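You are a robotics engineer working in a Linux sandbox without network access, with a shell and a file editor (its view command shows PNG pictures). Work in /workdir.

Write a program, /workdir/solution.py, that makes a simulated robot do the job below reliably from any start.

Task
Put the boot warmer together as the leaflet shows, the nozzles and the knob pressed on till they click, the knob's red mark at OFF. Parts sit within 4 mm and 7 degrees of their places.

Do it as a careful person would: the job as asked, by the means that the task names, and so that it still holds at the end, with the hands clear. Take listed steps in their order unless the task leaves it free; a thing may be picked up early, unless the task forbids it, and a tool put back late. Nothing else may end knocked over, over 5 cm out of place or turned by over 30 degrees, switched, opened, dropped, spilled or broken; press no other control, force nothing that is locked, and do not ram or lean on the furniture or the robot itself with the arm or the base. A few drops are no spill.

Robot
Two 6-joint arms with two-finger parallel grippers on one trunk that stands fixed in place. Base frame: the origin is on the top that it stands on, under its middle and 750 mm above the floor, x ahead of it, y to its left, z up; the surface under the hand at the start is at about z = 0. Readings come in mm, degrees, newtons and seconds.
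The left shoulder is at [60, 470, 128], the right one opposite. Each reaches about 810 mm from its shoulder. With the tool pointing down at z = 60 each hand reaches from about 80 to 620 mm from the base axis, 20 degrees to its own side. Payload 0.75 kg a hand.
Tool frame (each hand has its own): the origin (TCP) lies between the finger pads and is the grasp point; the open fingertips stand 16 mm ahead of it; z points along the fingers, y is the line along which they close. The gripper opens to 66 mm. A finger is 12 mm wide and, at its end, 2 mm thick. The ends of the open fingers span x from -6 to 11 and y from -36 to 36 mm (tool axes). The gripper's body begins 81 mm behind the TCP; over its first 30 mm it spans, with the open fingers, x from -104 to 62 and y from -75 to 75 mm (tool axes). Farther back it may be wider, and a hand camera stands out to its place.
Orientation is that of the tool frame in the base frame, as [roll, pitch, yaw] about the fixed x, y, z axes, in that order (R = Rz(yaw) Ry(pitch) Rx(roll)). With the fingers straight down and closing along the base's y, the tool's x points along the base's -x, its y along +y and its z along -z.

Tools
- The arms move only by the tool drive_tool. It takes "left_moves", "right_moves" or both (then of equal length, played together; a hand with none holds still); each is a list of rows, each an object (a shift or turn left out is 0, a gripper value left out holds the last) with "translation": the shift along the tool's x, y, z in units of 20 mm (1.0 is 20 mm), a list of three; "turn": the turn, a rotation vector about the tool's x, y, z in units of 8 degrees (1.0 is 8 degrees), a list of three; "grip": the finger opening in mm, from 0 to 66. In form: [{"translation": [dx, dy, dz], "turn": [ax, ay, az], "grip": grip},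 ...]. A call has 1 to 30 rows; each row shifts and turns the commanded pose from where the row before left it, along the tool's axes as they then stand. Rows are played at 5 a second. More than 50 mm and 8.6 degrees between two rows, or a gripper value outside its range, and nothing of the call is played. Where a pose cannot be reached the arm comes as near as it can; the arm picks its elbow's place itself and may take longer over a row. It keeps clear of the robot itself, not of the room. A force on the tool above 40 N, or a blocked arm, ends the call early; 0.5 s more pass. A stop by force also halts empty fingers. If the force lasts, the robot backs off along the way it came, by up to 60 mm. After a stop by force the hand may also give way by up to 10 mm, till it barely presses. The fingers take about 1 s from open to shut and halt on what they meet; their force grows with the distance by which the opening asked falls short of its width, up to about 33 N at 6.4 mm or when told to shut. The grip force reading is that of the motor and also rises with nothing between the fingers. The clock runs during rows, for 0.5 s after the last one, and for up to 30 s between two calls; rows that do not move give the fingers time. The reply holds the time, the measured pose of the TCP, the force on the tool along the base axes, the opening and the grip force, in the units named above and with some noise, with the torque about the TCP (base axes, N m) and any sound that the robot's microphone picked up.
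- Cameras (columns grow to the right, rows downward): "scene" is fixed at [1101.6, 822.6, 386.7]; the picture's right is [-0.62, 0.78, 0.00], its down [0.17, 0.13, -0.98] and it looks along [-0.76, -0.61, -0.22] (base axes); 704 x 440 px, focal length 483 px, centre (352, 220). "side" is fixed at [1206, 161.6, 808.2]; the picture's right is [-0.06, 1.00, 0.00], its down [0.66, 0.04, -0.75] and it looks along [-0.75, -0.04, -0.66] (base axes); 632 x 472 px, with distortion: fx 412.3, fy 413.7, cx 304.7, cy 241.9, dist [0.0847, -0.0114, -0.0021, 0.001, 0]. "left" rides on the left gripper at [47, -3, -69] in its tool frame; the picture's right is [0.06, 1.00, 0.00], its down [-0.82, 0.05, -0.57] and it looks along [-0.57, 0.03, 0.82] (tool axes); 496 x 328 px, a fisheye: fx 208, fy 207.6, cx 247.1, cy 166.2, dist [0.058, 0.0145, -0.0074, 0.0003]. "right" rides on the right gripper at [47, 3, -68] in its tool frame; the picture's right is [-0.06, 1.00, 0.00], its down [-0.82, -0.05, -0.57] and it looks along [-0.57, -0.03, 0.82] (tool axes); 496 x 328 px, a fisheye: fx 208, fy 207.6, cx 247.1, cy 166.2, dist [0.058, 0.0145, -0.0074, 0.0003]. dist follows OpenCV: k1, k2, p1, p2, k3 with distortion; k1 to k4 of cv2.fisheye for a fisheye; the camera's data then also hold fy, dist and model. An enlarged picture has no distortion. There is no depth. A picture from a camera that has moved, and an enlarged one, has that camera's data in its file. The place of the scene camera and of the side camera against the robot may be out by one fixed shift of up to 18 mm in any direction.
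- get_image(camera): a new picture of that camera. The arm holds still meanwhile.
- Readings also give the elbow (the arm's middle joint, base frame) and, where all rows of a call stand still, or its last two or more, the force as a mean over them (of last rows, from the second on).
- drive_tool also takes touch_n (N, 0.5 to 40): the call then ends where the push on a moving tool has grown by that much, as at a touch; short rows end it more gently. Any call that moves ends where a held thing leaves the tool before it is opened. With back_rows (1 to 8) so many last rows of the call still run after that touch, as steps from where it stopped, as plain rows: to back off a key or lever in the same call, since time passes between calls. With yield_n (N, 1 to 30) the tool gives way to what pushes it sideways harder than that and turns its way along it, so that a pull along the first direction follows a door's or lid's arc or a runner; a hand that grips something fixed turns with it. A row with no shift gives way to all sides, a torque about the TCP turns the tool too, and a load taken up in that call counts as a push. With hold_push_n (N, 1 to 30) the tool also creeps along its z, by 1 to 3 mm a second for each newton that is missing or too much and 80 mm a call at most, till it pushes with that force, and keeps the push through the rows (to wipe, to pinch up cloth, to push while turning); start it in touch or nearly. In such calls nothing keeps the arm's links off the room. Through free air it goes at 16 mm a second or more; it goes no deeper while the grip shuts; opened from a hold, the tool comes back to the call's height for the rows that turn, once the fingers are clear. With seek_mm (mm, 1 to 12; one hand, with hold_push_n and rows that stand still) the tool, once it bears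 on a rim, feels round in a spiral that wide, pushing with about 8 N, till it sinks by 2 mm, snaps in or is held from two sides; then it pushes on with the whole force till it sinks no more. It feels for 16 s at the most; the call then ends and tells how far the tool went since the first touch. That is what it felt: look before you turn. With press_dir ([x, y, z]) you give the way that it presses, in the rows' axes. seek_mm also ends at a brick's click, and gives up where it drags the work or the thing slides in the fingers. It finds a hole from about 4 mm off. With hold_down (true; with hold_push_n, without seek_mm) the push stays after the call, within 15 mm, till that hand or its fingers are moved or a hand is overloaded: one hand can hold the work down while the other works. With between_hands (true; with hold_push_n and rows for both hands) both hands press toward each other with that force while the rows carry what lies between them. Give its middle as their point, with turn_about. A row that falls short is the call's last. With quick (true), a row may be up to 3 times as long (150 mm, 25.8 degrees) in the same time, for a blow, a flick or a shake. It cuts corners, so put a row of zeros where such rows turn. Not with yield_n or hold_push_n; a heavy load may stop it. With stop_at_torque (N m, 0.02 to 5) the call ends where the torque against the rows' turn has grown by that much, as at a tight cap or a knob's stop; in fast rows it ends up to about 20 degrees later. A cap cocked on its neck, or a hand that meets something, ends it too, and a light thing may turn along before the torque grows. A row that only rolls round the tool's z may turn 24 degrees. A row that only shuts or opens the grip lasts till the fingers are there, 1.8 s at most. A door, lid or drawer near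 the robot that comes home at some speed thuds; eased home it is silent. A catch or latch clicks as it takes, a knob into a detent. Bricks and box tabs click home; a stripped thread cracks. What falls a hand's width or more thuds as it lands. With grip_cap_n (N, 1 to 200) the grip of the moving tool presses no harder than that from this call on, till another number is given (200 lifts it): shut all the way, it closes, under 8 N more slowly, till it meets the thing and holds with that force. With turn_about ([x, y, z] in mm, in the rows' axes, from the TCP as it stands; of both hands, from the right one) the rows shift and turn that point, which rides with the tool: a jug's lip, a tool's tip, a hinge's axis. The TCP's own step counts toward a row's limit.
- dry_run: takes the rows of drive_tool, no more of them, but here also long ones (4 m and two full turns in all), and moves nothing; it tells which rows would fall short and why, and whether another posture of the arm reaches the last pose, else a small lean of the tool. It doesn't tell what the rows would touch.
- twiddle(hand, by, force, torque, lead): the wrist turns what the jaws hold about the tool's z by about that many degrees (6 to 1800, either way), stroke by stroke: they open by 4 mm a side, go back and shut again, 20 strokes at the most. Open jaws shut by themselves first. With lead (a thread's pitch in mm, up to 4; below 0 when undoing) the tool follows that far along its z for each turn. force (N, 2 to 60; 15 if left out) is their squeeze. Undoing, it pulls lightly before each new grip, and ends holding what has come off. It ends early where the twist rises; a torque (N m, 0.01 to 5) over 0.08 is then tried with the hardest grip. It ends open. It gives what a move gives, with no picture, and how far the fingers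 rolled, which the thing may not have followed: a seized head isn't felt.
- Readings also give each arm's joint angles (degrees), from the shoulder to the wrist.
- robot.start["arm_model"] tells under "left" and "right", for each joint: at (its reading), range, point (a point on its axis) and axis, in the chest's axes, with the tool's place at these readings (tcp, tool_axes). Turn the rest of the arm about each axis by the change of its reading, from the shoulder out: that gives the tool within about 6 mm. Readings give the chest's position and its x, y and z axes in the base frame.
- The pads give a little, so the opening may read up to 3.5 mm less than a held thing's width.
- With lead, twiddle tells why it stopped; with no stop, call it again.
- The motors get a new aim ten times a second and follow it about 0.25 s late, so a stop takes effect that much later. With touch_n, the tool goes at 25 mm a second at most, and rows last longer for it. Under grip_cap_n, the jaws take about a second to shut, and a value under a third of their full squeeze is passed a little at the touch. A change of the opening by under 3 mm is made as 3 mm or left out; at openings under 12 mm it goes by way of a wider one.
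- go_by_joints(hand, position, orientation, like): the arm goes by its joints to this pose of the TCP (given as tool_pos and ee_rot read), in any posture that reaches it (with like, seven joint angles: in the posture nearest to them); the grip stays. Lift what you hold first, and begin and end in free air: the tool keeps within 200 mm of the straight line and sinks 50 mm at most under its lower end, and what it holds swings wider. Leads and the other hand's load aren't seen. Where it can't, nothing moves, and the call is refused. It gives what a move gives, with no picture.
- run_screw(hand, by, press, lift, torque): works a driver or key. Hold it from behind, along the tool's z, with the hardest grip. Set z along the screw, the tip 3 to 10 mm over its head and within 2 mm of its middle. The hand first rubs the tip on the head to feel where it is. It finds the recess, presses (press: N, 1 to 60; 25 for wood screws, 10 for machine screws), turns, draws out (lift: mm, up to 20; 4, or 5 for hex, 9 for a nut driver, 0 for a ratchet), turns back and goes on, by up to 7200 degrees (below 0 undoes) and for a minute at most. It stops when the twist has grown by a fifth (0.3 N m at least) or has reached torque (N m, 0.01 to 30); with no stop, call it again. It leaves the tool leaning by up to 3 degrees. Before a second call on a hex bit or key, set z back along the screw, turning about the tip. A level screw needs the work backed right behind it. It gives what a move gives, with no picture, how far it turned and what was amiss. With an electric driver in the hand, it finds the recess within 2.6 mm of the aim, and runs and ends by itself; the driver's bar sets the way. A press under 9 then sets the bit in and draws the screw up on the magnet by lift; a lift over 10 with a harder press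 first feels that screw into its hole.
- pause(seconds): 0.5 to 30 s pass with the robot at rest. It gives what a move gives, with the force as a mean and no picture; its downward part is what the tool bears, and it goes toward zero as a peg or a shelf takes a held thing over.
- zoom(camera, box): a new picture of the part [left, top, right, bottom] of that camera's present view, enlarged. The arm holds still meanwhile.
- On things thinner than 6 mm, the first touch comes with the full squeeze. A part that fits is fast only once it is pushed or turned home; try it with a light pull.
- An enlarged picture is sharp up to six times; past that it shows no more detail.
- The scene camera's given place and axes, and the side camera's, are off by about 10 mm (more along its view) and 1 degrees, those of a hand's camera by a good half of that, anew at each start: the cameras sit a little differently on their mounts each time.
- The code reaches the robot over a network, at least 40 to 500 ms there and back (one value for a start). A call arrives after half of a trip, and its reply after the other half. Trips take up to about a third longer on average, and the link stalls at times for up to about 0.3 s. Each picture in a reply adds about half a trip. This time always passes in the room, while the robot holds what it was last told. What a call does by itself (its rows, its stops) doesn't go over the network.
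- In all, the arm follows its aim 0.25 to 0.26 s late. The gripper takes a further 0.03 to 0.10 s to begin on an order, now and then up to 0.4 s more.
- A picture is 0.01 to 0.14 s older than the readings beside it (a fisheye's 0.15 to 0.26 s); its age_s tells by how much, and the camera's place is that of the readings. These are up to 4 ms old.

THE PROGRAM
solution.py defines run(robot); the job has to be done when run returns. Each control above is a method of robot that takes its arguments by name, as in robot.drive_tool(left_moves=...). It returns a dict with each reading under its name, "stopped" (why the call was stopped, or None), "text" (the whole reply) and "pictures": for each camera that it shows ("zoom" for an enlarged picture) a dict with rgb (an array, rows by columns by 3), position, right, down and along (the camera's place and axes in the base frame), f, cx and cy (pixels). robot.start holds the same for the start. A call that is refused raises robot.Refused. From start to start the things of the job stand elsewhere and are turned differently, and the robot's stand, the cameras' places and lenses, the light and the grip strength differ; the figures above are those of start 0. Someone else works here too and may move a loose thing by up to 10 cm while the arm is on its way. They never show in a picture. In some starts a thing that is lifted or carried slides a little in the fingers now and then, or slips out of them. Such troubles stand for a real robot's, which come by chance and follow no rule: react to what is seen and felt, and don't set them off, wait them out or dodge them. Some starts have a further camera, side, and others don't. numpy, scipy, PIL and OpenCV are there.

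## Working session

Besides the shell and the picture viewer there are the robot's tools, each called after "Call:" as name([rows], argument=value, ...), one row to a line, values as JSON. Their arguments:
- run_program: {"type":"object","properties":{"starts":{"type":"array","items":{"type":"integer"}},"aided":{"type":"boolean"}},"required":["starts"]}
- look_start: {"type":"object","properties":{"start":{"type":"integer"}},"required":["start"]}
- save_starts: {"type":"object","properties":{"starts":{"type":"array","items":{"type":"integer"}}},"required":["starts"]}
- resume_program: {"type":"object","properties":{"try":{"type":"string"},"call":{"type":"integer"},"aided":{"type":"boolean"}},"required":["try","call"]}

Start 0 reads:
t: 0.0
left_tool_pos: [312.4, 732.5, 230.3]
left_ee_rot: [-178.6, -1.4, -180.0]
left_wrist_force: [0.1, -0.2, 0.9]
left_ft_torque: [-0.01, 0.03, 0.0]
left_opening: 66.0
left_grasp_force: 0.1
left_joint angles: [-46.1, 2.3, 0.0, 86.9, -0.1, 92.9, -46.1]
left_elbow: [109.0, 521.0, 424.9]
right_tool_pos: [328.7, -131.6, 241.7]
right_ee_rot: [-179.5, -0.4, 180.0]
right_wrist_force: [-1.3, 0.0, -0.3]
right_ft_torque: [-0.01, 0.02, 0.01]
right_opening: 66.0
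right_grasp_force: 0.0
right_joint angles: [51.5, 15.4, 0.0, 67.0, 0.0, 98.3, 51.5]
right_elbow: [145.2, -363.1, 401.1]
chest position: [0.1, -0.1, 128.0]
chest axes: [[1.0, 0.0004, 0.0], [-0.0004, 1.0, 0.0], [0.0, 0.0, 1.0]]
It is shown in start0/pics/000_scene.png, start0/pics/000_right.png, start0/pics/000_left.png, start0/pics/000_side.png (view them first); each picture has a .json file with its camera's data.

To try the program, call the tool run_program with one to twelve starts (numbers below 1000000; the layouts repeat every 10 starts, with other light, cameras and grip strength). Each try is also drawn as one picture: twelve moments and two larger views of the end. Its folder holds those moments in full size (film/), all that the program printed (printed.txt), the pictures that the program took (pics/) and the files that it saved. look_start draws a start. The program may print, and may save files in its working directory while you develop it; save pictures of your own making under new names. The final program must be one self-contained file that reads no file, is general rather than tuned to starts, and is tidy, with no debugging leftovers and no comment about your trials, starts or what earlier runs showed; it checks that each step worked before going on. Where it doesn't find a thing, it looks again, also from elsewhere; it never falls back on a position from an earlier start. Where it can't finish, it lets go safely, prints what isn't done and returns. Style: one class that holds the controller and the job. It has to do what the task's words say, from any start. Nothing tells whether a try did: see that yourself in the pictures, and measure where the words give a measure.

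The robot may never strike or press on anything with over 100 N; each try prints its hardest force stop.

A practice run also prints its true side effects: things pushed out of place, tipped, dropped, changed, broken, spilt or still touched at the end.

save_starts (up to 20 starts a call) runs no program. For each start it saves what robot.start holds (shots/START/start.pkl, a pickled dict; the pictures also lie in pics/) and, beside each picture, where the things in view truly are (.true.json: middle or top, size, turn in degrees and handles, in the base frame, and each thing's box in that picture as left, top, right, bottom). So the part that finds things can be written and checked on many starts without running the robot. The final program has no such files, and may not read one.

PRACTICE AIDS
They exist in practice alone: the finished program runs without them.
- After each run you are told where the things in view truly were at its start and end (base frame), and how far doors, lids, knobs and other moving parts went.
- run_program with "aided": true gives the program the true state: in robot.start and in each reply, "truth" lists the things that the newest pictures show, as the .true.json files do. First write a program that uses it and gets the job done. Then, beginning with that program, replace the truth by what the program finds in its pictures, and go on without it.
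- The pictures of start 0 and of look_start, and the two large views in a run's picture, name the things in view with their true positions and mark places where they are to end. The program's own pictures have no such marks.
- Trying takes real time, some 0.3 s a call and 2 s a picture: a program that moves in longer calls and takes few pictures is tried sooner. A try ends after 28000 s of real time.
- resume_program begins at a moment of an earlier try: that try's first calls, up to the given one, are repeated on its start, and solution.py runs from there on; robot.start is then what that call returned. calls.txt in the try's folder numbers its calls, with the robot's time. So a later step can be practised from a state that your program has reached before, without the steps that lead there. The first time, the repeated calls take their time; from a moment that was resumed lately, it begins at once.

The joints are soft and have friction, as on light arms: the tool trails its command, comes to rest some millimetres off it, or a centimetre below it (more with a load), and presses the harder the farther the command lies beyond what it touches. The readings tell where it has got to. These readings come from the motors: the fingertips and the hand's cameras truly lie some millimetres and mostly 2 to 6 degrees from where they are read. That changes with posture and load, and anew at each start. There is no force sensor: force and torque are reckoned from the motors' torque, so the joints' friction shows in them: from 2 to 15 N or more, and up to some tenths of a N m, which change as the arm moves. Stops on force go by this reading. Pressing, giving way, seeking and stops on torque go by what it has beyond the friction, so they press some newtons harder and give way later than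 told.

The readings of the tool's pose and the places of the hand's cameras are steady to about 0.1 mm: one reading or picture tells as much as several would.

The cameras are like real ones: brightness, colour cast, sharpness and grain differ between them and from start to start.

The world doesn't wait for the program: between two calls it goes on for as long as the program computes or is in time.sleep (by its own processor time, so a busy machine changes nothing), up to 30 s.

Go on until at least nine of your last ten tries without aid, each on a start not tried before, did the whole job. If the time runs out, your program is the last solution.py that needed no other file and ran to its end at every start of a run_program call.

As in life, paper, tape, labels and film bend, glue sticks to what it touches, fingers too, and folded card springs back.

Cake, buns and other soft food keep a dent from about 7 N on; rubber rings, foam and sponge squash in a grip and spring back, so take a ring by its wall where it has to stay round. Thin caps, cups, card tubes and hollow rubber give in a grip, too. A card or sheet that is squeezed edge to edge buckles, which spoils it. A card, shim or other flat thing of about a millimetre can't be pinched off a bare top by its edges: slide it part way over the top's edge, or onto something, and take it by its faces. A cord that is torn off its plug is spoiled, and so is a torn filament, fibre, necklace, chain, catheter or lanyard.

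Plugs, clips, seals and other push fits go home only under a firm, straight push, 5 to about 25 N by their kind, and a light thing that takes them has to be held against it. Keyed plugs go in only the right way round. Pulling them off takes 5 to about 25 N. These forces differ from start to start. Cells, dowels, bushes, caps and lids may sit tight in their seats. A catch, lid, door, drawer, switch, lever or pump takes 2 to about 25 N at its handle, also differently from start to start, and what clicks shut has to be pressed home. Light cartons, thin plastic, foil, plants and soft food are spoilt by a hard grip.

```bash
cd /workdir; ls -laR . | head -50; cat start0/pics/*.json; nproc; free -g; python3 -V; pip list 2>/dev/null
```

```text
.:
total 16
drwxr-xr-x  4 agent agent 4096 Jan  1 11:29 .
drwxr-xr-x 22 root  root  4096 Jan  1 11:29 ..
drwxr-xr-x  2 agent agent 4096 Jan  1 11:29 pics
drwxr-xr-x  3 agent agent 4096 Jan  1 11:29 start0

./pics:
total 8
drwxr-xr-x 2 agent agent 4096 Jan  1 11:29 .
drwxr-xr-x 4 agent agent 4096 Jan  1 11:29 ..

./start0:
total 12
drwxr-xr-x 3 agent agent 4096 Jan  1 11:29 .
drwxr-xr-x 4 agent agent 4096 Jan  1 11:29 ..
drwxr-xr-x 2 agent agent 4096 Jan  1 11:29 pics

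./start0/pics:
total 1464
drwxr-xr-x 2 agent agent   4096 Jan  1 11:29 .
drwxr-xr-x 3 agent agent   4096 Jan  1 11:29 ..
-rw-r--r-- 1 agent agent    270 Jan  1  1970 000_left.json
-rw-r--r-- 1 agent agent 245288 Jan  1  1970 000_left.png
-rw-r--r-- 1 agent agent    272 Jan  1  1970 000_right.json
-rw-r--r-- 1 agent agent 222074 Jan  1  1970 000_right.png
-rw-r--r-- 1 agent agent    196 Jan  1  1970 000_scene.json
-rw-r--r-- 1 agent agent 473833 Jan  1  1970 000_scene.png
-rw-r--r-- 1 agent agent    273 Jan  1  1970 000_side.json
-rw-r--r-- 1 agent agent 526609 Jan  1  1970 000_side.png
{"position": [266.5, 730.9, 300.2], "right": [-0.0583, 0.9981, -0.0225], "down": [0.8314, 0.0611, 0.5523], "along": [0.5526, 0.0135, -0.8333], "f": 208.0, "cx": 247.1, "cy": 166.2, "fy": 207.6, "dist": [0.058, 0.0145, -0.0074, 0.0003], "model": "fisheye", "age_s": 0.19}{"position": [281.9, -128.4, 309.6], "right": [0.0613, 0.9981, -0.0093], "down": [0.8214, -0.0452, 0.5685], "along": [0.567, -0.0425, -0.8226], "f": 208.0, "cx": 247.1, "cy": 166.2, "fy": 207.6, "dist": [0.058, 0.0145, -0.0074, 0.0003], "model": "fisheye", "age_s": 0.163}{"position": [1101.6, 822.6, 386.7], "right": [-0.6231, 0.7821, 0.0], "down": [0.1687, 0.1344, -0.9765], "along": [-0.7637, -0.6084, -0.2157], "f": 482.8, "cx": 352.0, "cy": 220.0, "age_s": 0.083}{"position": [1206.0, 161.6, 808.2], "right": [-0.0587, 0.9983, 0.0], "down": [0.6631, 0.039, -0.7475], "along": [-0.7462, -0.0439, -0.6642], "f": 412.3, "cx": 304.7, "cy": 241.9, "fy": 413.7, "dist": [0.0847, -0.0114, -0.0021, 0.001, 0], "model": "radial", "age_s": 0.055}2
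               total        used        free      shared  buff/cache   available
Mem:               3           0           3           0           0           3
Swap:              0           0           0
Python 3.13.15
```

View /workdir/start0/pics/000_scene.png

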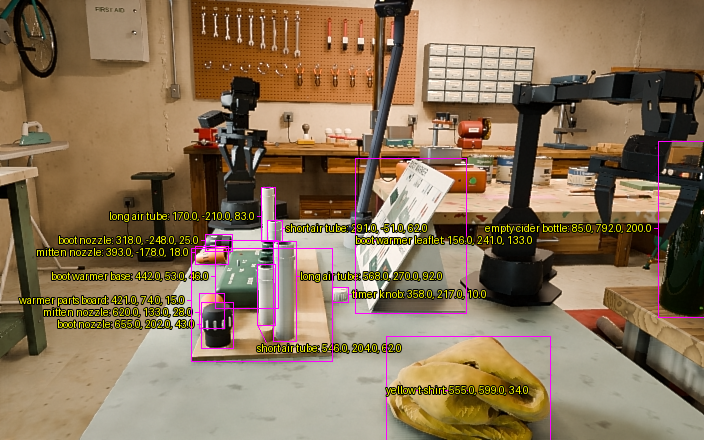

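View /workdir/start0/pics/000_right.png

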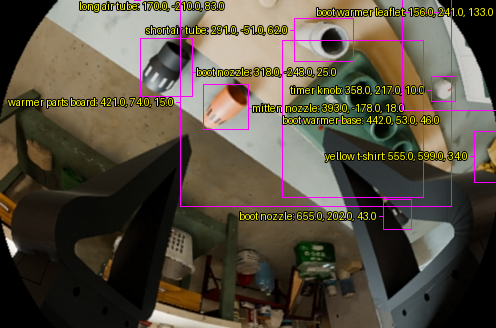

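View /workdir/start0/pics/000_left.png

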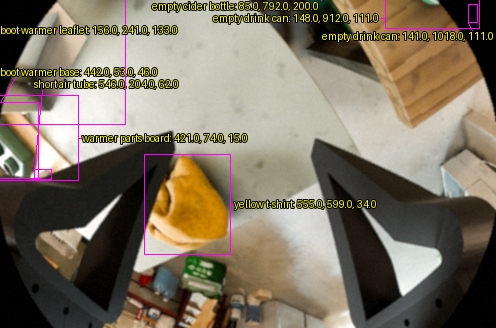

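View /workdir/start0/pics/000_side.png

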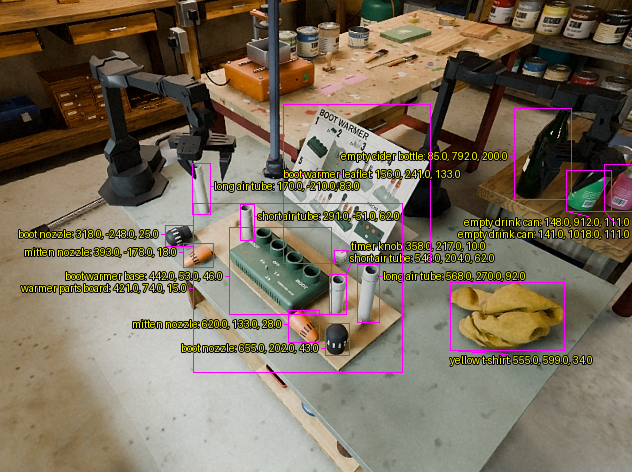

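Call:
save_starts(starts=[0,1,2,3,4,5,6,7,8,9,10,11,12,13,14,15,16,17,18,19])

```text
shots/0: start.pkl, pics/000_scene.true.json, pics/000_right.true.json, pics/000_left.true.json, pics/000_side.true.json
shots/1: start.pkl, pics/000_scene.true.json, pics/000_right.true.json, pics/000_left.true.json, pics/000_side.true.json
start 2: the simulator could not run this start; take another
shots/3: start.pkl, pics/000_scene.true.json, pics/000_right.true.json, pics/000_left.true.json, pics/000_side.true.json
shots/4: start.pkl, pics/000_scene.true.json, pics/000_right.true.json, pics/000_left.true.json, pics/000_side.true.json
shots/5: start.pkl, pics/000_scene.true.json, pics/000_right.true.json, pics/000_left.true.json, pics/000_side.true.json
shots/6: start.pkl, pics/000_scene.true.json, pics/000_right.true.json, pics/000_left.true.json, pics/000_side.true.json
shots/7: start.pkl, pics/000_scene.true.json, pics/000_right.true.json, pics/000_left.true.json, pics/000_side.true.json
shots/8: start.pkl, pics/000_scene.true.json, pics/000_right.true.json, pics/000_left.true.json, pics/000_side.true.json
shots/9: start.pkl, pics/000_scene.true.json, pics/000_right.true.json, pics/000_left.true.json, pics/000_side.true.json
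shots/10: start.pkl, pics/000_scene.true.json, pics/000_right.true.json, pics/000_left.true.json, pics/000_side.true.json
shots/11: start.pkl, pics/000_scene.true.json, pics/000_right.true.json, pics/000_left.true.json, pics/000_side.true.json
shots/12: start.pkl, pics/000_scene.true.json, pics/000_right.true.json, pics/000_left.true.json, pics/000_side.true.json
shots/13: start.pkl, pics/000_scene.true.json, pics/000_right.true.json, pics/000_left.true.json, pics/000_side.true.json
shots/14: start.pkl, pics/000_scene.true.json, pics/000_right.true.json, pics/000_left.true.json, pics/000_side.true.json
shots/15: start.pkl, pics/000_scene.true.json, pics/000_right.true.json, pics/000_left.true.json, pics/000_side.true.json
shots/16: start.pkl, pics/000_scene.true.json, pics/000_right.true.json, pics/000_left.true.json, pics/000_side.true.json
start 17: the simulator could not run this start; take another
shots/18: start.pkl, pics/000_scene.true.json, pics/000_right.true.json, pics/000_left.true.json, pics/000_side.true.json
shots/19: start.pkl, pics/000_scene.true.json, pics/000_right.true.json, pics/000_left.true.json, pics/000_side.true.json
```

```bash
cd /workdir; python3 -c "
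import numpy, scipy, PIL, cv2
print(numpy.__version__, scipy.__version__, PIL.__version__, cv2.__version__)
try:
    import matplotlib; print(matplotlib.__version__)
except Exception as e: print(e)
"; ls; df -h .
```

```text
2.3.5 1.16.1 12.3.0 4.12.0
No module named 'matplotlib'
pics
shots
start0
Filesystem      Size  Used Avail Use% Mounted on
/dev/vda        252G  1.4G   80G   2% /
```

```bash
cd /workdir; ls -R shots/0; python3 -c "
import pickle, json
s=pickle.load(open('shots/0/start.pkl','rb'))
for k,v in s.items():
    if k=='pictures':
        for c,p in v.items():
            print(c,{a:(b if a!='rgb' else b.shape) for a,b in p.items()})
    else: print(k,repr(v))
"; cat shots/0/pics/000_side.true.json
```

```text
shots/0:
pics
start.pkl

shots/0/pics:
000_left.json
000_left.png
000_left.true.json
000_right.json
000_right.png
000_right.true.json
000_scene.json
000_scene.png
000_scene.true.json
000_side.json
000_side.png
000_side.true.json
stopped None
text 't: 0.0\nleft_tool_pos: [312.4, 732.5, 230.3]\nleft_ee_rot: [-178.6, -1.4, -180.0]\nleft_wrist_force: [0.1, -0.2, 0.9]\nleft_ft_torque: [-0.01, 0.03, 0.0]\nleft_opening: 66.0\nleft_grasp_force: 0.1\nleft_joint angles: [-46.1, 2.3, 0.0, 86.9, -0.1, 92.9, -46.1]\nleft_elbow: [109.0, 521.0, 424.9]\nright_tool_pos: [328.7, -131.6, 241.7]\nright_ee_rot: [-179.5, -0.4, 180.0]\nright_wrist_force: [-1.3, 0.0, -0.3]\nright_ft_torque: [-0.01, 0.02, 0.01]\nright_opening: 66.0\nright_grasp_force: 0.0\nright_joint angles: [51.5, 15.4, 0.0, 67.0, 0.0, 98.3, 51.5]\nright_elbow: [145.2, -363.1, 401.1]\nchest position: [0.1, -0.1, 128.0]\nchest axes: [[1.0, 0.0004, 0.0], [-0.0004, 1.0, 0.0], [0.0, 0.0, 1.0]]'
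t 0.0
left_tool_pos [312.4, 732.5, 230.3]
left_ee_rot [-178.6, -1.4, -180.0]
left_wrist_force [0.1, -0.2, 0.9]
left_ft_torque [-0.01, 0.03, 0.0]
left_opening 66.0
left_grasp_force 0.1
left_joint angles [-46.1, 2.3, 0.0, 86.9, -0.1, 92.9, -46.1]
left_elbow [109.0, 521.0, 424.9]
right_tool_pos [328.7, -131.6, 241.7]
right_ee_rot [-179.5, -0.4, 180.0]
right_wrist_force [-1.3, 0.0, -0.3]
right_ft_torque [-0.01, 0.02, 0.01]
right_opening 66.0
right_grasp_force 0.0
right_joint angles [51.5, 15.4, 0.0, 67.0, 0.0, 98.3, 51.5]
right_elbow [145.2, -363.1, 401.1]
chest position [0.1, -0.1, 128.0]
chest axes [[1.0, 0.0004, 0.0], [-0.0004, 1.0, 0.0], [0.0, 0.0, 1.0]]
scene {'position': array([1101.6,  822.6,  386.7]), 'right': array([-0.6231,  0.7821,  0.    ]), 'down': array([ 0.1687,  0.1344, -0.9765]), 'along': array([-0.7637, -0.6084, -0.2157]), 'f': 482.8, 'cx': 352.0, 'cy': 220.0, 'age_s': 0.083, 'rgb': (440, 704, 3)}
right {'position': array([ 281.9, -128.4,  309.6]), 'right': array([ 0.0613,  0.9981, -0.0093]), 'down': array([ 0.8214, -0.0452,  0.5685]), 'along': array([ 0.567 , -0.0425, -0.8226]), 'f': 208.0, 'cx': 247.1, 'cy': 166.2, 'fy': 207.6, 'dist': array([ 0.058 ,  0.0145, -0.0074,  0.0003]), 'model': 'fisheye', 'age_s': 0.163, 'rgb': (328, 496, 3)}
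left {'position': array([266.5, 730.9, 300.2]), 'right': array([-0.0583,  0.9981, -0.0225]), 'down': array([0.8314, 0.0611, 0.5523]), 'along': array([ 0.5526,  0.0135, -0.8333]), 'f': 208.0, 'cx': 247.1, 'cy': 166.2, 'fy': 207.6, 'dist': array([ 0.058 ,  0.0145, -0.0074,  0.0003]), 'model': 'fisheye', 'age_s': 0.19, 'rgb': (328, 496, 3)}
side {'position': array([1206. ,  161.6,  808.2]), 'right': array([-0.0587,  0.9983,  0.    ]), 'down': array([ 0.6631,  0.039 , -0.7475]), 'along': array([-0.7462, -0.0439, -0.6642]), 'f': 412.3, 'cx': 304.7, 'cy': 241.9, 'fy': 413.7, 'dist': array([ 0.0847, -0.0114, -0.0021,  0.001 ,  0.    ]), 'model': 'radial', 'age_s': 0.055, 'rgb': (472, 632, 3)}
arm_model {'left': {'at': [-46.06, 2.27, 0.01, 86.86, -0.08, 92.93, -46.08], 'range': [[-175.0, 175.0], [-104.0, 70.0], [0.0, 0.0], [2.0, 178.0], [-175.0, 175.0], [-105.0, 126.0], [-175.0, 175.0]], 'point': [[60.0, 470.0, -48.0], [60.0, 470.0, 0.0], [60.0, 470.0, 0.0], [109.5, 521.4, 297.4], [248.3, 665.4, 300.5], [317.7, 737.4, 302.0], [315.0, 734.8, 197.3]], 'axis': [[0.0, 0.0, -1.0], [-0.7201, 0.6939, 0.0], [0.0, 0.0, 0.0], [-0.7201, 0.6939, 0.0], [-0.6938, -0.72, -0.0152], [-0.7201, 0.6939, 0.0014], [0.0259, 0.0248, 0.9994]], 'slides': [False, False, False, False, False, False, False], 'tcp': [312.6, 732.4, 102.4], 'tool_axes': [[-0.9997, -0.0002, 0.0251], [-0.0009, 0.9997, -0.0248], [-0.0251, -0.0248, -0.9994]]}, 'right': {'at': [51.53, 15.39, 0.0, 67.0, 0.05, 98.32, 51.47], 'range': [[-175.0, 175.0], [-104.0, 70.0], [0.0, 0.0], [2.0, 178.0], [-175.0, 175.0], [-105.0, 126.0], [-175.0, 175.0]], 'point': [[60.0, -470.0, -48.0], [60.0, -470.0, 0.0], [60.0, -470.0, 0.0], [145.2, -362.7, 273.5], [268.6, -207.5, 299.9], [330.2, -129.9, 313.2], [329.3, -130.9, 208.4]], 'axis': [[0.0, 0.0, 1.0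], [-0.783, 0.6221, 0.0], [0.0, 0.0, 0.0], [-0.783, 0.6221, 0.0], [0.6166, 0.7761, 0.1324], [-0.783, 0.622, 0.0008], [-0.0083, -0.0092, -0.9999]], 'slides': [False, False, False, False, False, False, False], 'tcp': [328.6, -131.7, 113.5], 'tool_axes': [[-1.0, -0.0004, 0.0075], [-0.0005, 1.0, -0.0092], [-0.0075, -0.0092, -0.9999]]}}
{"time_s": 0.0, "things": [{"name": "long air tube", "centre": [170.0, -210.0, 83.0], "size": [37.0, 37.0, 165.0], "yaw": -155.0, "tilt": 0, "foot_top_z": [0.0, 165.0], "box": [192, 163, 210, 214]}, {"name": "short air tube", "centre": [291.0, -51.0, 62.0], "size": [37.0, 37.0, 105.0], "yaw": 45.0, "tilt": 0, "foot_top_z": [9.0, 114.0], "box": [240, 204, 254, 240]}, {"name": "short air tube", "centre": [546.0, 204.0, 62.0], "size": [37.0, 37.0, 105.0], "yaw": 45.0, "tilt": 0, "foot_top_z": [9.0, 114.0], "box": [329, 274, 346, 314]}, {"name": "long air tube", "centre": [568.0, 270.0, 92.0], "size": [37.0, 37.0, 165.0], "yaw": -6.0, "tilt": 0, "foot_top_z": [9.0, 174.0], "box": [357, 264, 379, 322]}, {"name": "boot nozzle", "centre": [318.0, -248.0, 25.0], "size": [50.0, 50.0, 67.0], "yaw": 130.0, "tilt": 90, "foot_top_z": [0.0, 50.0], "box": [165, 225, 193, 246]}, {"name": "mitten nozzle", "centre": [393.0, -178.0, 18.0], "size": [41.0, 41.0, 74.0], "yaw": 8.0, "tilt": 100, "foot_top_z": [-13.0, 49.0], "box": [183, 243, 213, 267]}, {"name": "mitten nozzle", "centre": [620.0, 133.0, 28.0], "size": [41.0, 41.0, 74.0], "yaw": 47.0, "tilt": 101, "foot_top_z": [1.0, 54.0], "box": [288, 310, 319, 342]}, {"name": "boot nozzle", "centre": [655.0, 202.0, 43.0], "size": [50.0, 50.0, 67.0], "yaw": 45.0, "tilt": 0, "foot_top_z": [9.0, 76.0], "box": [325, 323, 349, 355]}, {"name": "timer knob", "centre": [358.0, 217.0, 10.0], "size": [32.0, 32.0, 20.0], "yaw":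 33.0, "tilt": 0, "foot_top_z": [0.0, 20.0], "box": [334, 250, 347, 263]}, {"name": "empty cider bottle", "centre": [85.0, 792.0, 200.0], "size": [74.0, 74.0, 300.0], "yaw": -45.0, "tilt": 0, "foot_top_z": [50.0, 350.0], "box": [514, 108, 571, 199]}, {"name": "empty drink can", "centre": [148.0, 912.0, 111.0], "size": [66.0, 66.0, 122.0], "yaw": -23.0, "tilt": 0, "foot_top_z": [50.0, 172.0], "box": [566, 170, 611, 211]}, {"name": "boot warmer base", "centre": [442.0, 53.0, 46.0], "size": [260.0, 140.0, 73.0], "yaw": 45.0, "tilt": 0, "foot_top_z": [9.0, 82.0], "box": [229, 227, 331, 314]}, {"name": "warmer parts board", "centre": [421.0, 74.0, 15.0], "size": [600.0, 220.0, 29.0], "yaw": 45.0, "tilt": 0, "foot_top_z": [0.0, 29.0], "box": [193, 203, 402, 372]}, {"name": "yellow t-shirt", "centre": [555.0, 599.0, 34.0], "corners": [[591.0, 691.0, 62.0], [466.0, 630.0, 11.0], [469.0, 502.0, 5.0], [620.0, 521.0, 12.0]], "top_z": 102.0, "own_corners": [[581.0, 663.0, 1.0], [578.0, 594.0, 1.0], [470.0, 528.0, 1.0], [510.0, 620.0, 1.0]], "lies_open": 0.17, "neck": [529.0, 602.0, 64.0], "box": [450, 282, 564, 350]}, {"name": "empty drink can", "centre": [141.0, 1018.0, 111.0], "size": [66.0, 66.0, 122.0], "yaw": -67.0, "tilt": 0, "foot_top_z": [50.0, 172.0], "box": [604, 164, 634, 211]}, {"name": "boot warmer leaflet", "centre": [156.0, 241.0, 133.0], "size": [420.0, 193.0, 265.0], "yaw": 42.0, "tilt": 0, "foot_top_z": [0.0, 265.0], "box": [283, 104, 430, 263]}]}
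```

```bash
cd /workdir; mkdir -p tmp; cat > show.py <<'E'
import pickle, json, glob, numpy as np, cv2
for n in range(20):
    try: s=pickle.load(open(f'shots/{n}/start.pkl','rb'))
    except: continue
    th={}
    for f in sorted(glob.glob(f'shots/{n}/pics/*.true.json')):
        for t in json.load(open(f))['things']:
            th[(t['name'],tuple(t.get('centre',[0])))]=t
    print('== start',n,list(s['pictures']), 'L',s['left_tool_pos'],'R',s['right_tool_pos'], 'scene', s['pictures']['scene']['position'], s['pictures']['scene']['f'],s['pictures']['scene']['rgb'].shape, s['pictures'].get('side',{}).get('position'), s['chest position'])
    if n<10 or n==12:
      for k,t in sorted(th.items()):
        print('   ',t['name'],t.get('centre'),t.get('size'),t.get('yaw'),t.get('tilt'),t.get('foot_top_z'))
E
python3 show.py
```

```text
== start 0 ['scene', 'right', 'left', 'side'] L [312.4, 732.5, 230.3] R [328.7, -131.6, 241.7] scene [1101.6  822.6  386.7] 482.8 (440, 704, 3) [1206.   161.6  808.2] [0.1, -0.1, 128.0]
    boot nozzle [318.0, -248.0, 25.0] [50.0, 50.0, 67.0] 130.0 90 [0.0, 50.0]
    boot nozzle [655.0, 202.0, 43.0] [50.0, 50.0, 67.0] 45.0 0 [9.0, 76.0]
    boot warmer base [442.0, 53.0, 46.0] [260.0, 140.0, 73.0] 45.0 0 [9.0, 82.0]
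    boot warmer leaflet [156.0, 241.0, 133.0] [420.0, 193.0, 265.0] 42.0 0 [0.0, 265.0]
    empty cider bottle [85.0, 792.0, 200.0] [74.0, 74.0, 300.0] -45.0 0 [50.0, 350.0]
    empty drink can [141.0, 1018.0, 111.0] [66.0, 66.0, 122.0] -67.0 0 [50.0, 172.0]
    empty drink can [148.0, 912.0, 111.0] [66.0, 66.0, 122.0] -23.0 0 [50.0, 172.0]
    long air tube [170.0, -210.0, 83.0] [37.0, 37.0, 165.0] -155.0 0 [0.0, 165.0]
    long air tube [568.0, 270.0, 92.0] [37.0, 37.0, 165.0] -6.0 0 [9.0, 174.0]
    mitten nozzle [393.0, -178.0, 18.0] [41.0, 41.0, 74.0] 8.0 100 [-13.0, 49.0]
    mitten nozzle [620.0, 133.0, 28.0] [41.0, 41.0, 74.0] 47.0 101 [1.0, 54.0]
    short air tube [291.0, -51.0, 62.0] [37.0, 37.0, 105.0] 45.0 0 [9.0, 114.0]
    short air tube [546.0, 204.0, 62.0] [37.0, 37.0, 105.0] 45.0 0 [9.0, 114.0]
    timer knob [358.0, 217.0, 10.0] [32.0, 32.0, 20.0] 33.0 0 [0.0, 20.0]
    warmer parts board [421.0, 74.0, 15.0] [600.0, 220.0, 29.0] 45.0 0 [0.0, 29.0]
    yellow t-shirt [555.0, 599.0, 34.0] None None None None
== start 1 ['scene', 'right', 'left', 'side'] L [296.2, 195.1, 286.2] R [337.4, -107.3, 240.8] scene [ 175.7 -798.7  471.3] 541.2 (440, 704, 3) [1107.3 -145.4  601.9] [0.1, -0.0, 128.0]
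    boot nozzle [208.0, -277.0, 25.0] [50.0, 50.0, 67.0] 51.0 90 [-10.0, 60.0]
    boot nozzle [655.0, 202.0, 43.0] [50.0, 50.0, 67.0] 45.0 0 [9.0, 76.0]
    boot warmer base [442.0, 53.0, 46.0] [260.0, 140.0, 73.0] 45.0 0 [9.0, 82.0]
    boot warmer leaflet [191.0, 264.0, 133.0] [420.0, 193.0, 265.0] 37.0 0 [0.0, 265.0]
    long air tube [163.0, -242.0, 18.0] [37.0, 37.0, 165.0] -40.0 89 [-4.0, 39.0]
    long air tube [595.0, 253.0, 92.0] [37.0, 37.0, 165.0] 45.0 0 [9.0, 174.0]
    mitten nozzle [233.0, -9.0, 28.0] [41.0, 41.0, 74.0] -49.0 101 [-3.0, 58.0]
    mitten nozzle [601.0, 148.0, 46.0] [41.0, 41.0, 74.0] 45.0 0 [9.0, 83.0]
    short air tube [330.0, 175.0, 53.0] [37.0, 37.0, 105.0] -139.0 0 [0.0, 105.0]
    short air tube [528.0, 231.0, 62.0] [37.0, 37.0, 105.0] 97.0 0 [9.0, 114.0]
    timer knob [418.0, 253.0, 10.0] [32.0, 32.0, 20.0] 67.0 0 [0.0, 20.0]
    warmer parts board [421.0, 74.0, 15.0] [600.0, 220.0, 29.0] 45.0 0 [0.0, 29.0]
== start 3 ['scene', 'right', 'left', 'side'] L [310.7, 169.6, 241.8] R [278.9, -80.3, 283.8] scene [1548.9  -92.3  677.9] 604.4 (440, 704, 3) [974.  -76.2 875.4] [0.1, -0.0, 127.9]
    boot nozzle [229.0, -238.0, 25.0] [50.0, 50.0, 67.0] 176.0 90 [-5.0, 56.0]
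    boot nozzle [744.0, 189.0, 25.0] [50.0, 50.0, 67.0] -45.0 90 [-6.0, 56.0]
    boot warmer base [442.0, 53.0, 46.0] [260.0, 140.0, 73.0] 45.0 0 [9.0, 82.0]
    boot warmer leaflet [177.0, 235.0, 133.0] [420.0, 193.0, 265.0] 30.0 0 [0.0, 265.0]
    long air tube [157.0, -204.0, 18.0] [37.0, 37.0, 165.0] 143.0 89 [-3.0, 38.0]
    long air tube [682.0, 134.0, 83.0] [37.0, 37.0, 165.0] -64.0 0 [0.0, 165.0]
    mitten nozzle [360.0, -108.0, 28.0] [41.0, 41.0, 74.0] 117.0 101 [-6.0, 61.0]
    mitten nozzle [545.0, 206.0, 46.0] [41.0, 41.0, 74.0] -156.0 0 [9.0, 83.0]
    short air tube [263.0, 55.0, 62.0] [37.0, 37.0, 105.0] 157.0 0 [9.0, 114.0]
    short air tube [584.0, 35.0, 53.0] [37.0, 37.0, 105.0] -81.0 0 [0.0, 105.0]
    timer knob [490.0, 246.0, 19.0] [32.0, 32.0, 20.0] 10.0 0 [9.0, 29.0]
    warmer parts board [421.0, 74.0, 15.0] [600.0, 220.0, 29.0] 45.0 0 [0.0, 29.0]
== start 4 ['scene', 'right', 'left', 'side'] L [322.2, 148.1, 241.8] R [271.3, -104.2, 291.8] scene [ 244.3 -765.8  388.7] 597.8 (440, 704, 3) [1103.2  -21.3 1128.9] [0.1, -0.1, 128.1]
    boot nozzle [390.0, -230.0, 25.0] [50.0, 50.0, 67.0] 151.0 90 [-6.0, 56.0]
    boot nozzle [655.0, 202.0, 43.0] [50.0, 50.0, 67.0] 45.0 0 [9.0, 76.0]
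    boot warmer base [442.0, 53.0, 46.0] [260.0, 140.0, 73.0] 45.0 0 [9.0, 82.0]
    boot warmer leaflet [184.0, 241.0, 133.0] [420.0, 193.0, 265.0] 45.0 0 [0.0, 265.0]
    long air tube [150.0, -169.0, 83.0] [37.0, 37.0, 165.0] 164.0 0 [0.0, 165.0]
    long air tube [650.0, 84.0, 83.0] [37.0, 37.0, 165.0] -105.0 0 [0.0, 165.0]
    mitten nozzle [272.0, -27.0, 28.0] [41.0, 41.0, 74.0] 26.0 101 [1.0, 54.0]
    mitten nozzle [601.0, 149.0, 46.0] [41.0, 41.0, 74.0] 45.0 0 [9.0, 83.0]
    short air tube [542.0, -11.0, 53.0] [37.0, 37.0, 105.0] -128.0 0 [0.0, 105.0]
    short air tube [546.0, 204.0, 62.0] [37.0, 37.0, 105.0] 45.0 0 [9.0, 114.0]
    timer knob [414.0, 271.0, 10.0] [32.0, 32.0, 20.0] -94.0 0 [0.0, 20.0]
    warmer parts board [421.0, 74.0, 15.0] [600.0, 220.0, 29.0] 45.0 0 [0.0, 29.0]
== start 5 ['scene', 'right', 'left', 'side'] L [326.5, 138.9, 241.1] R [322.8, -145.9, 242.2] scene [1281.1  -11.3  413.2] 604.4 (440, 704, 3) [1658.   117.5 1253.3] [-0.0, -0.0, 127.8]
    boot nozzle [240.0, -242.0, 25.0] [50.0, 50.0, 67.0] -81.0 90 [0.0, 50.0]
    boot nozzle [655.0, 202.0, 43.0] [50.0, 50.0, 67.0] 45.0 0 [9.0, 76.0]
    boot warmer base [442.0, 53.0, 46.0] [260.0, 140.0, 73.0] 45.0 0 [9.0, 82.0]
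    boot warmer leaflet [185.0, 269.0, 133.0] [420.0, 193.0, 265.0] 36.0 0 [0.0, 265.0]
    long air tube [204.0, -120.0, 92.0] [37.0, 37.0, 165.0] 143.0 0 [9.0, 174.0]
    long air tube [567.0, 233.0, 92.0] [37.0, 37.0, 165.0] 53.0 0 [9.0, 174.0]
    mitten nozzle [340.0, -104.0, 28.0] [41.0, 41.0, 74.0] -37.0 101 [1.0, 54.0]
    mitten nozzle [604.0, 35.0, 19.0] [41.0, 41.0, 74.0] -153.0 101 [-14.0, 51.0]
    short air tube [338.0, 141.0, 62.0] [37.0, 37.0, 105.0] -20.0 0 [9.0, 114.0]
    short air tube [733.0, 172.0, 53.0] [37.0, 37.0, 105.0] -87.0 0 [0.0, 105.0]
    timer knob [443.0, 199.0, 19.0] [32.0, 32.0, 20.0] -53.0 0 [9.0, 29.0]
    warmer parts board [421.0, 74.0, 15.0] [600.0, 220.0, 29.0] 45.0 0 [0.0, 29.0]
== start 6 ['scene', 'right', 'left', 'side'] L [266.8, 115.1, 288.7] R [341.5, -93.7, 241.4] scene [1185.6  351.8  471.3] 546.5 (440, 704, 3) [1309.   124.4 1052.3] [0.0, -0.2, 127.9]
    boot nozzle [276.0, -180.0, 34.0] [50.0, 50.0, 67.0] 108.0 90 [9.0, 59.0]
    boot nozzle [710.0, 148.0, 24.0] [50.0, 50.0, 67.0] -17.0 90 [-6.0, 55.0]
    boot warmer base [442.0, 53.0, 46.0] [260.0, 140.0, 73.0] 45.0 0 [9.0, 82.0]
    boot warmer leaflet [216.0, 279.0, 133.0] [420.0, 193.0, 265.0] 45.0 0 [0.0, 265.0]
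    long air tube [262.0, -271.0, 83.0] [37.0, 37.0, 165.0] -26.0 0 [0.0, 165.0]
    long air tube [585.0, 154.0, 92.0] [37.0, 37.0, 165.0] 58.0 0 [9.0, 174.0]
    mitten nozzle [411.0, -181.0, 19.0] [41.0, 41.0, 74.0] -43.0 101 [-14.0, 51.0]
    mitten nozzle [667.0, 112.0, 18.0] [41.0, 41.0, 74.0] 58.0 100 [-14.0, 50.0]
    short air tube [193.0, -2.0, 62.0] [37.0, 37.0, 105.0] -162.0 0 [9.0, 114.0]
    short air tube [546.0, 204.0, 62.0] [37.0, 37.0, 105.0] 45.0 0 [9.0, 114.0]
    timer knob [440.0, 209.0, 19.0] [32.0, 32.0, 20.0] -104.0 0 [9.0, 29.0]
    warmer parts board [421.0, 74.0, 15.0] [600.0, 220.0, 29.0] 45.0 0 [0.0, 29.0]
== start 7 ['scene', 'right', 'left', 'side'] L [311.9, 167.7, 242.4] R [396.3, -471.0, 235.6] scene [1268.5  197.8  376.4] 604.4 (440, 704, 3) [1558.6  410.5 1296.7] [0.1, 0.0, 128.1]
    boot nozzle [185.0, -178.0, 25.0] [50.0, 50.0, 67.0] -115.0 90 [0.0, 50.0]
    boot nozzle [671.0, 194.0, 34.0] [50.0, 50.0, 67.0] 24.0 90 [5.0, 64.0]
    boot warmer base [442.0, 53.0, 46.0] [260.0, 140.0, 73.0] 45.0 0 [9.0, 82.0]
    boot warmer leaflet [204.0, 270.0, 133.0] [420.0, 193.0, 265.0] 55.0 0 [0.0, 265.0]
    long air tube [227.0, -125.0, 92.0] [37.0, 37.0, 165.0] 72.0 0 [9.0, 174.0]
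    long air tube [572.0, 281.0, 92.0] [37.0, 37.0, 165.0] -64.0 0 [9.0, 174.0]
    mitten nozzle [361.0, -204.0, 19.0] [41.0, 41.0, 74.0] -108.0 101 [-16.0, 54.0]
    mitten nozzle [642.0, 92.0, 19.0] [41.0, 41.0, 74.0] 5.0 101 [-17.0, 54.0]
    short air tube [280.0, 55.0, 62.0] [37.0, 37.0, 105.0] -64.0 0 [9.0, 114.0]
    short air tube [602.0, 157.0, 62.0] [37.0, 37.0, 105.0] 114.0 0 [9.0, 114.0]
    timer knob [404.0, 204.0, 19.0] [32.0, 32.0, 20.0] -96.0 0 [9.0, 29.0]
    warmer parts board [421.0, 74.0, 15.0] [600.0, 220.0, 29.0] 45.0 0 [0.0, 29.0]
== start 8 ['scene', 'right', 'left', 'side'] L [301.3, 743.5, 230.5] R [343.7, -85.5, 240.4] scene [1277.5  265.3  587.8] 481.4 (440, 704, 3) [1800.   206.3 1202.6] [-0.0, 0.2, 128.0]
    boot nozzle [160.0, -173.0, 24.0] [50.0, 50.0, 67.0] -134.0 90 [-11.0, 60.0]
    boot nozzle [655.0, 202.0, 43.0] [50.0, 50.0, 67.0] 45.0 0 [9.0, 76.0]
    boot warmer base [442.0, 53.0, 46.0] [260.0, 140.0, 73.0] 45.0 0 [9.0, 82.0]
    boot warmer leaflet [150.0, 260.0, 133.0] [420.0, 193.0, 265.0] 35.0 0 [0.0, 265.0]
    empty cider bottle [85.0, 792.0, 200.0] [74.0, 74.0, 300.0] -45.0 0 [50.0, 350.0]
    empty drink can [141.0, 1018.0, 111.0] [66.0, 66.0, 122.0] -67.0 0 [50.0, 172.0]
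    empty drink can [148.0, 912.0, 111.0] [66.0, 66.0, 122.0] -23.0 0 [50.0, 172.0]
    long air tube [221.0, -249.0, 83.0] [37.0, 37.0, 165.0] -109.0 0 [0.0, 165.0]
    long air tube [595.0, 253.0, 92.0] [37.0, 37.0, 165.0] 45.0 0 [9.0, 174.0]
    mitten nozzle [356.0, -132.0, 28.0] [41.0, 41.0, 74.0] 25.0 101 [-4.0, 59.0]
    mitten nozzle [601.0, 148.0, 46.0] [41.0, 41.0, 74.0] 45.0 0 [9.0, 83.0]
    short air tube [276.0, 160.0, 18.0] [37.0, 37.0, 105.0] -132.0 88 [-6.0, 42.0]
    short air tube [546.0, 204.0, 62.0] [37.0, 37.0, 105.0] 45.0 0 [9.0, 114.0]
    timer knob [383.0, 251.0, 10.0] [32.0, 32.0, 20.0] -123.0 0 [0.0, 20.0]
    warmer parts board [421.0, 74.0, 15.0] [600.0, 220.0, 29.0] 45.0 0 [0.0, 29.0]
    yellow t-shirt [555.0, 599.0, 34.0] None None None None
== start 9 ['scene', 'right', 'left', 'side'] L [300.1, 189.9, 278.7] R [397.0, -469.7, 273.0] scene [1223.6  112.8  538. ] 585.4 (440, 704, 3) [ 118.4 -977.5  892. ] [0.1, -0.1, 128.1]
    boot nozzle [236.0, -136.0, 34.0] [50.0, 50.0, 67.0] 164.0 90 [9.0, 59.0]
    boot nozzle [655.0, 202.0, 43.0] [50.0, 50.0, 67.0] 45.0 0 [9.0, 76.0]
    boot warmer base [442.0, 53.0, 46.0] [260.0, 140.0, 73.0] 45.0 0 [9.0, 82.0]
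    boot warmer leaflet [144.0, 257.0, 133.0] [420.0, 193.0, 265.0] 43.0 0 [0.0, 265.0]
    long air tube [265.0, -275.0, 83.0] [37.0, 37.0, 165.0] -46.0 0 [0.0, 165.0]
    long air tube [677.0, 115.0, 83.0] [37.0, 37.0, 165.0] -143.0 0 [0.0, 165.0]
    mitten nozzle [398.0, -138.0, 19.0] [41.0, 41.0, 74.0] -13.0 101 [-15.0, 52.0]
    mitten nozzle [601.0, 148.0, 46.0] [41.0, 41.0, 74.0] 45.0 0 [9.0, 83.0]
    short air tube [308.0, 148.0, 53.0] [37.0, 37.0, 105.0] -84.0 0 [0.0, 105.0]
    short air tube [561.0, 238.0, 62.0] [37.0, 37.0, 105.0] -161.0 0 [9.0, 114.0]
    timer knob [426.0, 287.0, 10.0] [32.0, 32.0, 20.0] 47.0 0 [0.0, 20.0]
    warmer parts board [421.0, 74.0, 15.0] [600.0, 220.0, 29.0] 45.0 0 [0.0, 29.0]
== start 10 ['scene', 'right', 'left', 'side'] L [312.5, 732.4, 230.4] R [336.1, -111.6, 240.8] scene [1355.2   64.9  515.3] 492.9 (440, 704, 3) [ 790.6  579.3 1021.8] [0.0, -0.0, 128.1]
== start 11 ['scene', 'right', 'left', 'side'] L [304.7, 181.1, 242.8] R [347.4, -69.8, 240.3] scene [1158.6    9.   508.2] 553.2 (440, 704, 3) [1514.3  113.2 1300.2] [0.0, -0.1, 128.2]
== start 12 ['scene', 'right', 'left', 'side'] L [314.6, 164.0, 281.6] R [397.3, -469.5, 274.4] scene [1202.2  200.   532.6] 588.5 (440, 704, 3) [1566.7  160.6 1337. ] [-0.1, 0.2, 128.2]
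    boot nozzle [293.0, -257.0, 25.0] [50.0, 50.0, 67.0] -90.0 90 [0.0, 50.0]
    boot nozzle [655.0, 202.0, 43.0] [50.0, 50.0, 67.0] 45.0 0 [9.0, 76.0]
    boot warmer base [442.0, 53.0, 46.0] [260.0, 140.0, 73.0] 45.0 0 [9.0, 82.0]
    boot warmer leaflet [222.0, 285.0, 133.0] [420.0, 193.0, 265.0] 48.0 0 [0.0, 265.0]
    long air tube [315.0, -159.0, 92.0] [37.0, 37.0, 165.0] -117.0 0 [9.0, 174.0]
    long air tube [593.0, 32.0, 83.0] [37.0, 37.0, 165.0] -73.0 0 [0.0, 165.0]
    mitten nozzle [413.0, -138.0, 20.0] [41.0, 41.0, 74.0] 7.0 105 [-13.0, 53.0]
    mitten nozzle [601.0, 148.0, 46.0] [41.0, 41.0, 74.0] 45.0 0 [9.0, 83.0]
    short air tube [347.0, -104.0, 62.0] [37.0, 37.0, 105.0] 11.0 0 [9.0, 114.0]
    short air tube [546.0, 204.0, 62.0] [37.0, 37.0, 105.0] 45.0 0 [9.0, 114.0]
    timer knob [360.0, 214.0, 10.0] [32.0, 32.0, 20.0] -73.0 0 [0.0, 20.0]
    warmer parts board [421.0, 74.0, 15.0] [600.0, 220.0, 29.0] 45.0 0 [0.0, 29.0]
== start 13 ['scene', 'right', 'left', 'side'] L [322.7, 146.4, 241.6] R [341.2, -95.1, 241.2] scene [1620.   -36.1  460.2] 604.4 (440, 704, 3) [931.   -9.5 909.3] [0.2, 0.0, 127.9]
== start 14 ['scene', 'right', 'left', 'side'] L [319.3, 153.8, 241.5] R [346.1, -76.9, 240.7] scene [ 413.1 -792.1  388.2] 597.5 (440, 704, 3) [1018.8  289.7  640. ] [-0.1, 0.1, 127.9]
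== start 15 ['scene', 'right', 'left', 'side'] L [308.9, 174.8, 291.6] R [268.2, -110.3, 284.9] scene [1256.6  205.6  406.2] 604.4 (440, 704, 3) [ 985.  -101.5  868.6] [0.1, 0.0, 127.9]
== start 16 ['scene', 'right', 'left', 'side'] L [316.8, 728.4, 227.9] R [277.0, -85.5, 271.3] scene [1323.8  357.9  508.6] 485.7 (440, 704, 3) [ 327.9 -487.4 1021. ] [-0.0, -0.2, 128.1]
== start 18 ['scene', 'right', 'left', 'side'] L [301.3, 743.4, 230.5] R [332.7, -120.8, 241.1] scene [1663.9  -21.1  517.9] 604.4 (440, 704, 3) [970.1 517.  915.2] [-0.0, -0.0, 128.0]
== start 19 ['scene', 'right', 'left', 'side'] L [318.7, 155.8, 242.8] R [396.3, -469.6, 236.6] scene [1226.6  201.5  469.7] 603.8 (440, 704, 3) [1650.9  439.6 1157.9] [-0.1, 0.1, 128.1]
```

```bash
cd /workdir; cat > mont.py <<'E'
import pickle, numpy as np, cv2, sys
def load(n): return pickle.load(open(f'shots/{n}/start.pkl','rb'))
def sheet(ims, cols, w, h):
    rows=(len(ims)+cols-1)//cols
    out=np.zeros((rows*h,cols*w,3),np.uint8)
    for i,im in enumerate(ims):
        s=min(w/im.shape[1],h/im.shape[0])
        r=cv2.resize(im,None,fx=s,fy=s,interpolation=cv2.INTER_AREA if s<1 else cv2.INTER_CUBIC)
        r=r[:h,:w]
        out[(i//cols)*h:(i//cols)*h+r.shape[0],(i%cols)*w:(i%cols)*w+r.shape[1]]=r
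    return out
if __name__=='__main__':
  for name,ns in (('a',[0,1,3,4,5,6]),('b',[7,8,9,12,10,11]),('c',[13,14,15,16,18,19])):
    for cam in ('scene','side'):
        ims=[]
        for n in ns:
            im=load(n)['pictures'][cam]['rgb'][:,:,::-1].copy()
            cv2.putText(im,str(n),(5,25),0,0.9,(0,255,255),2)
            ims.append(im)
        cv2.imwrite(f'tmp/{cam}_{name}.jpg',sheet(ims,2,704,472 if cam=='side' else 440),[1,92])
E
python3 mont.py
```

```text
(no output)
```

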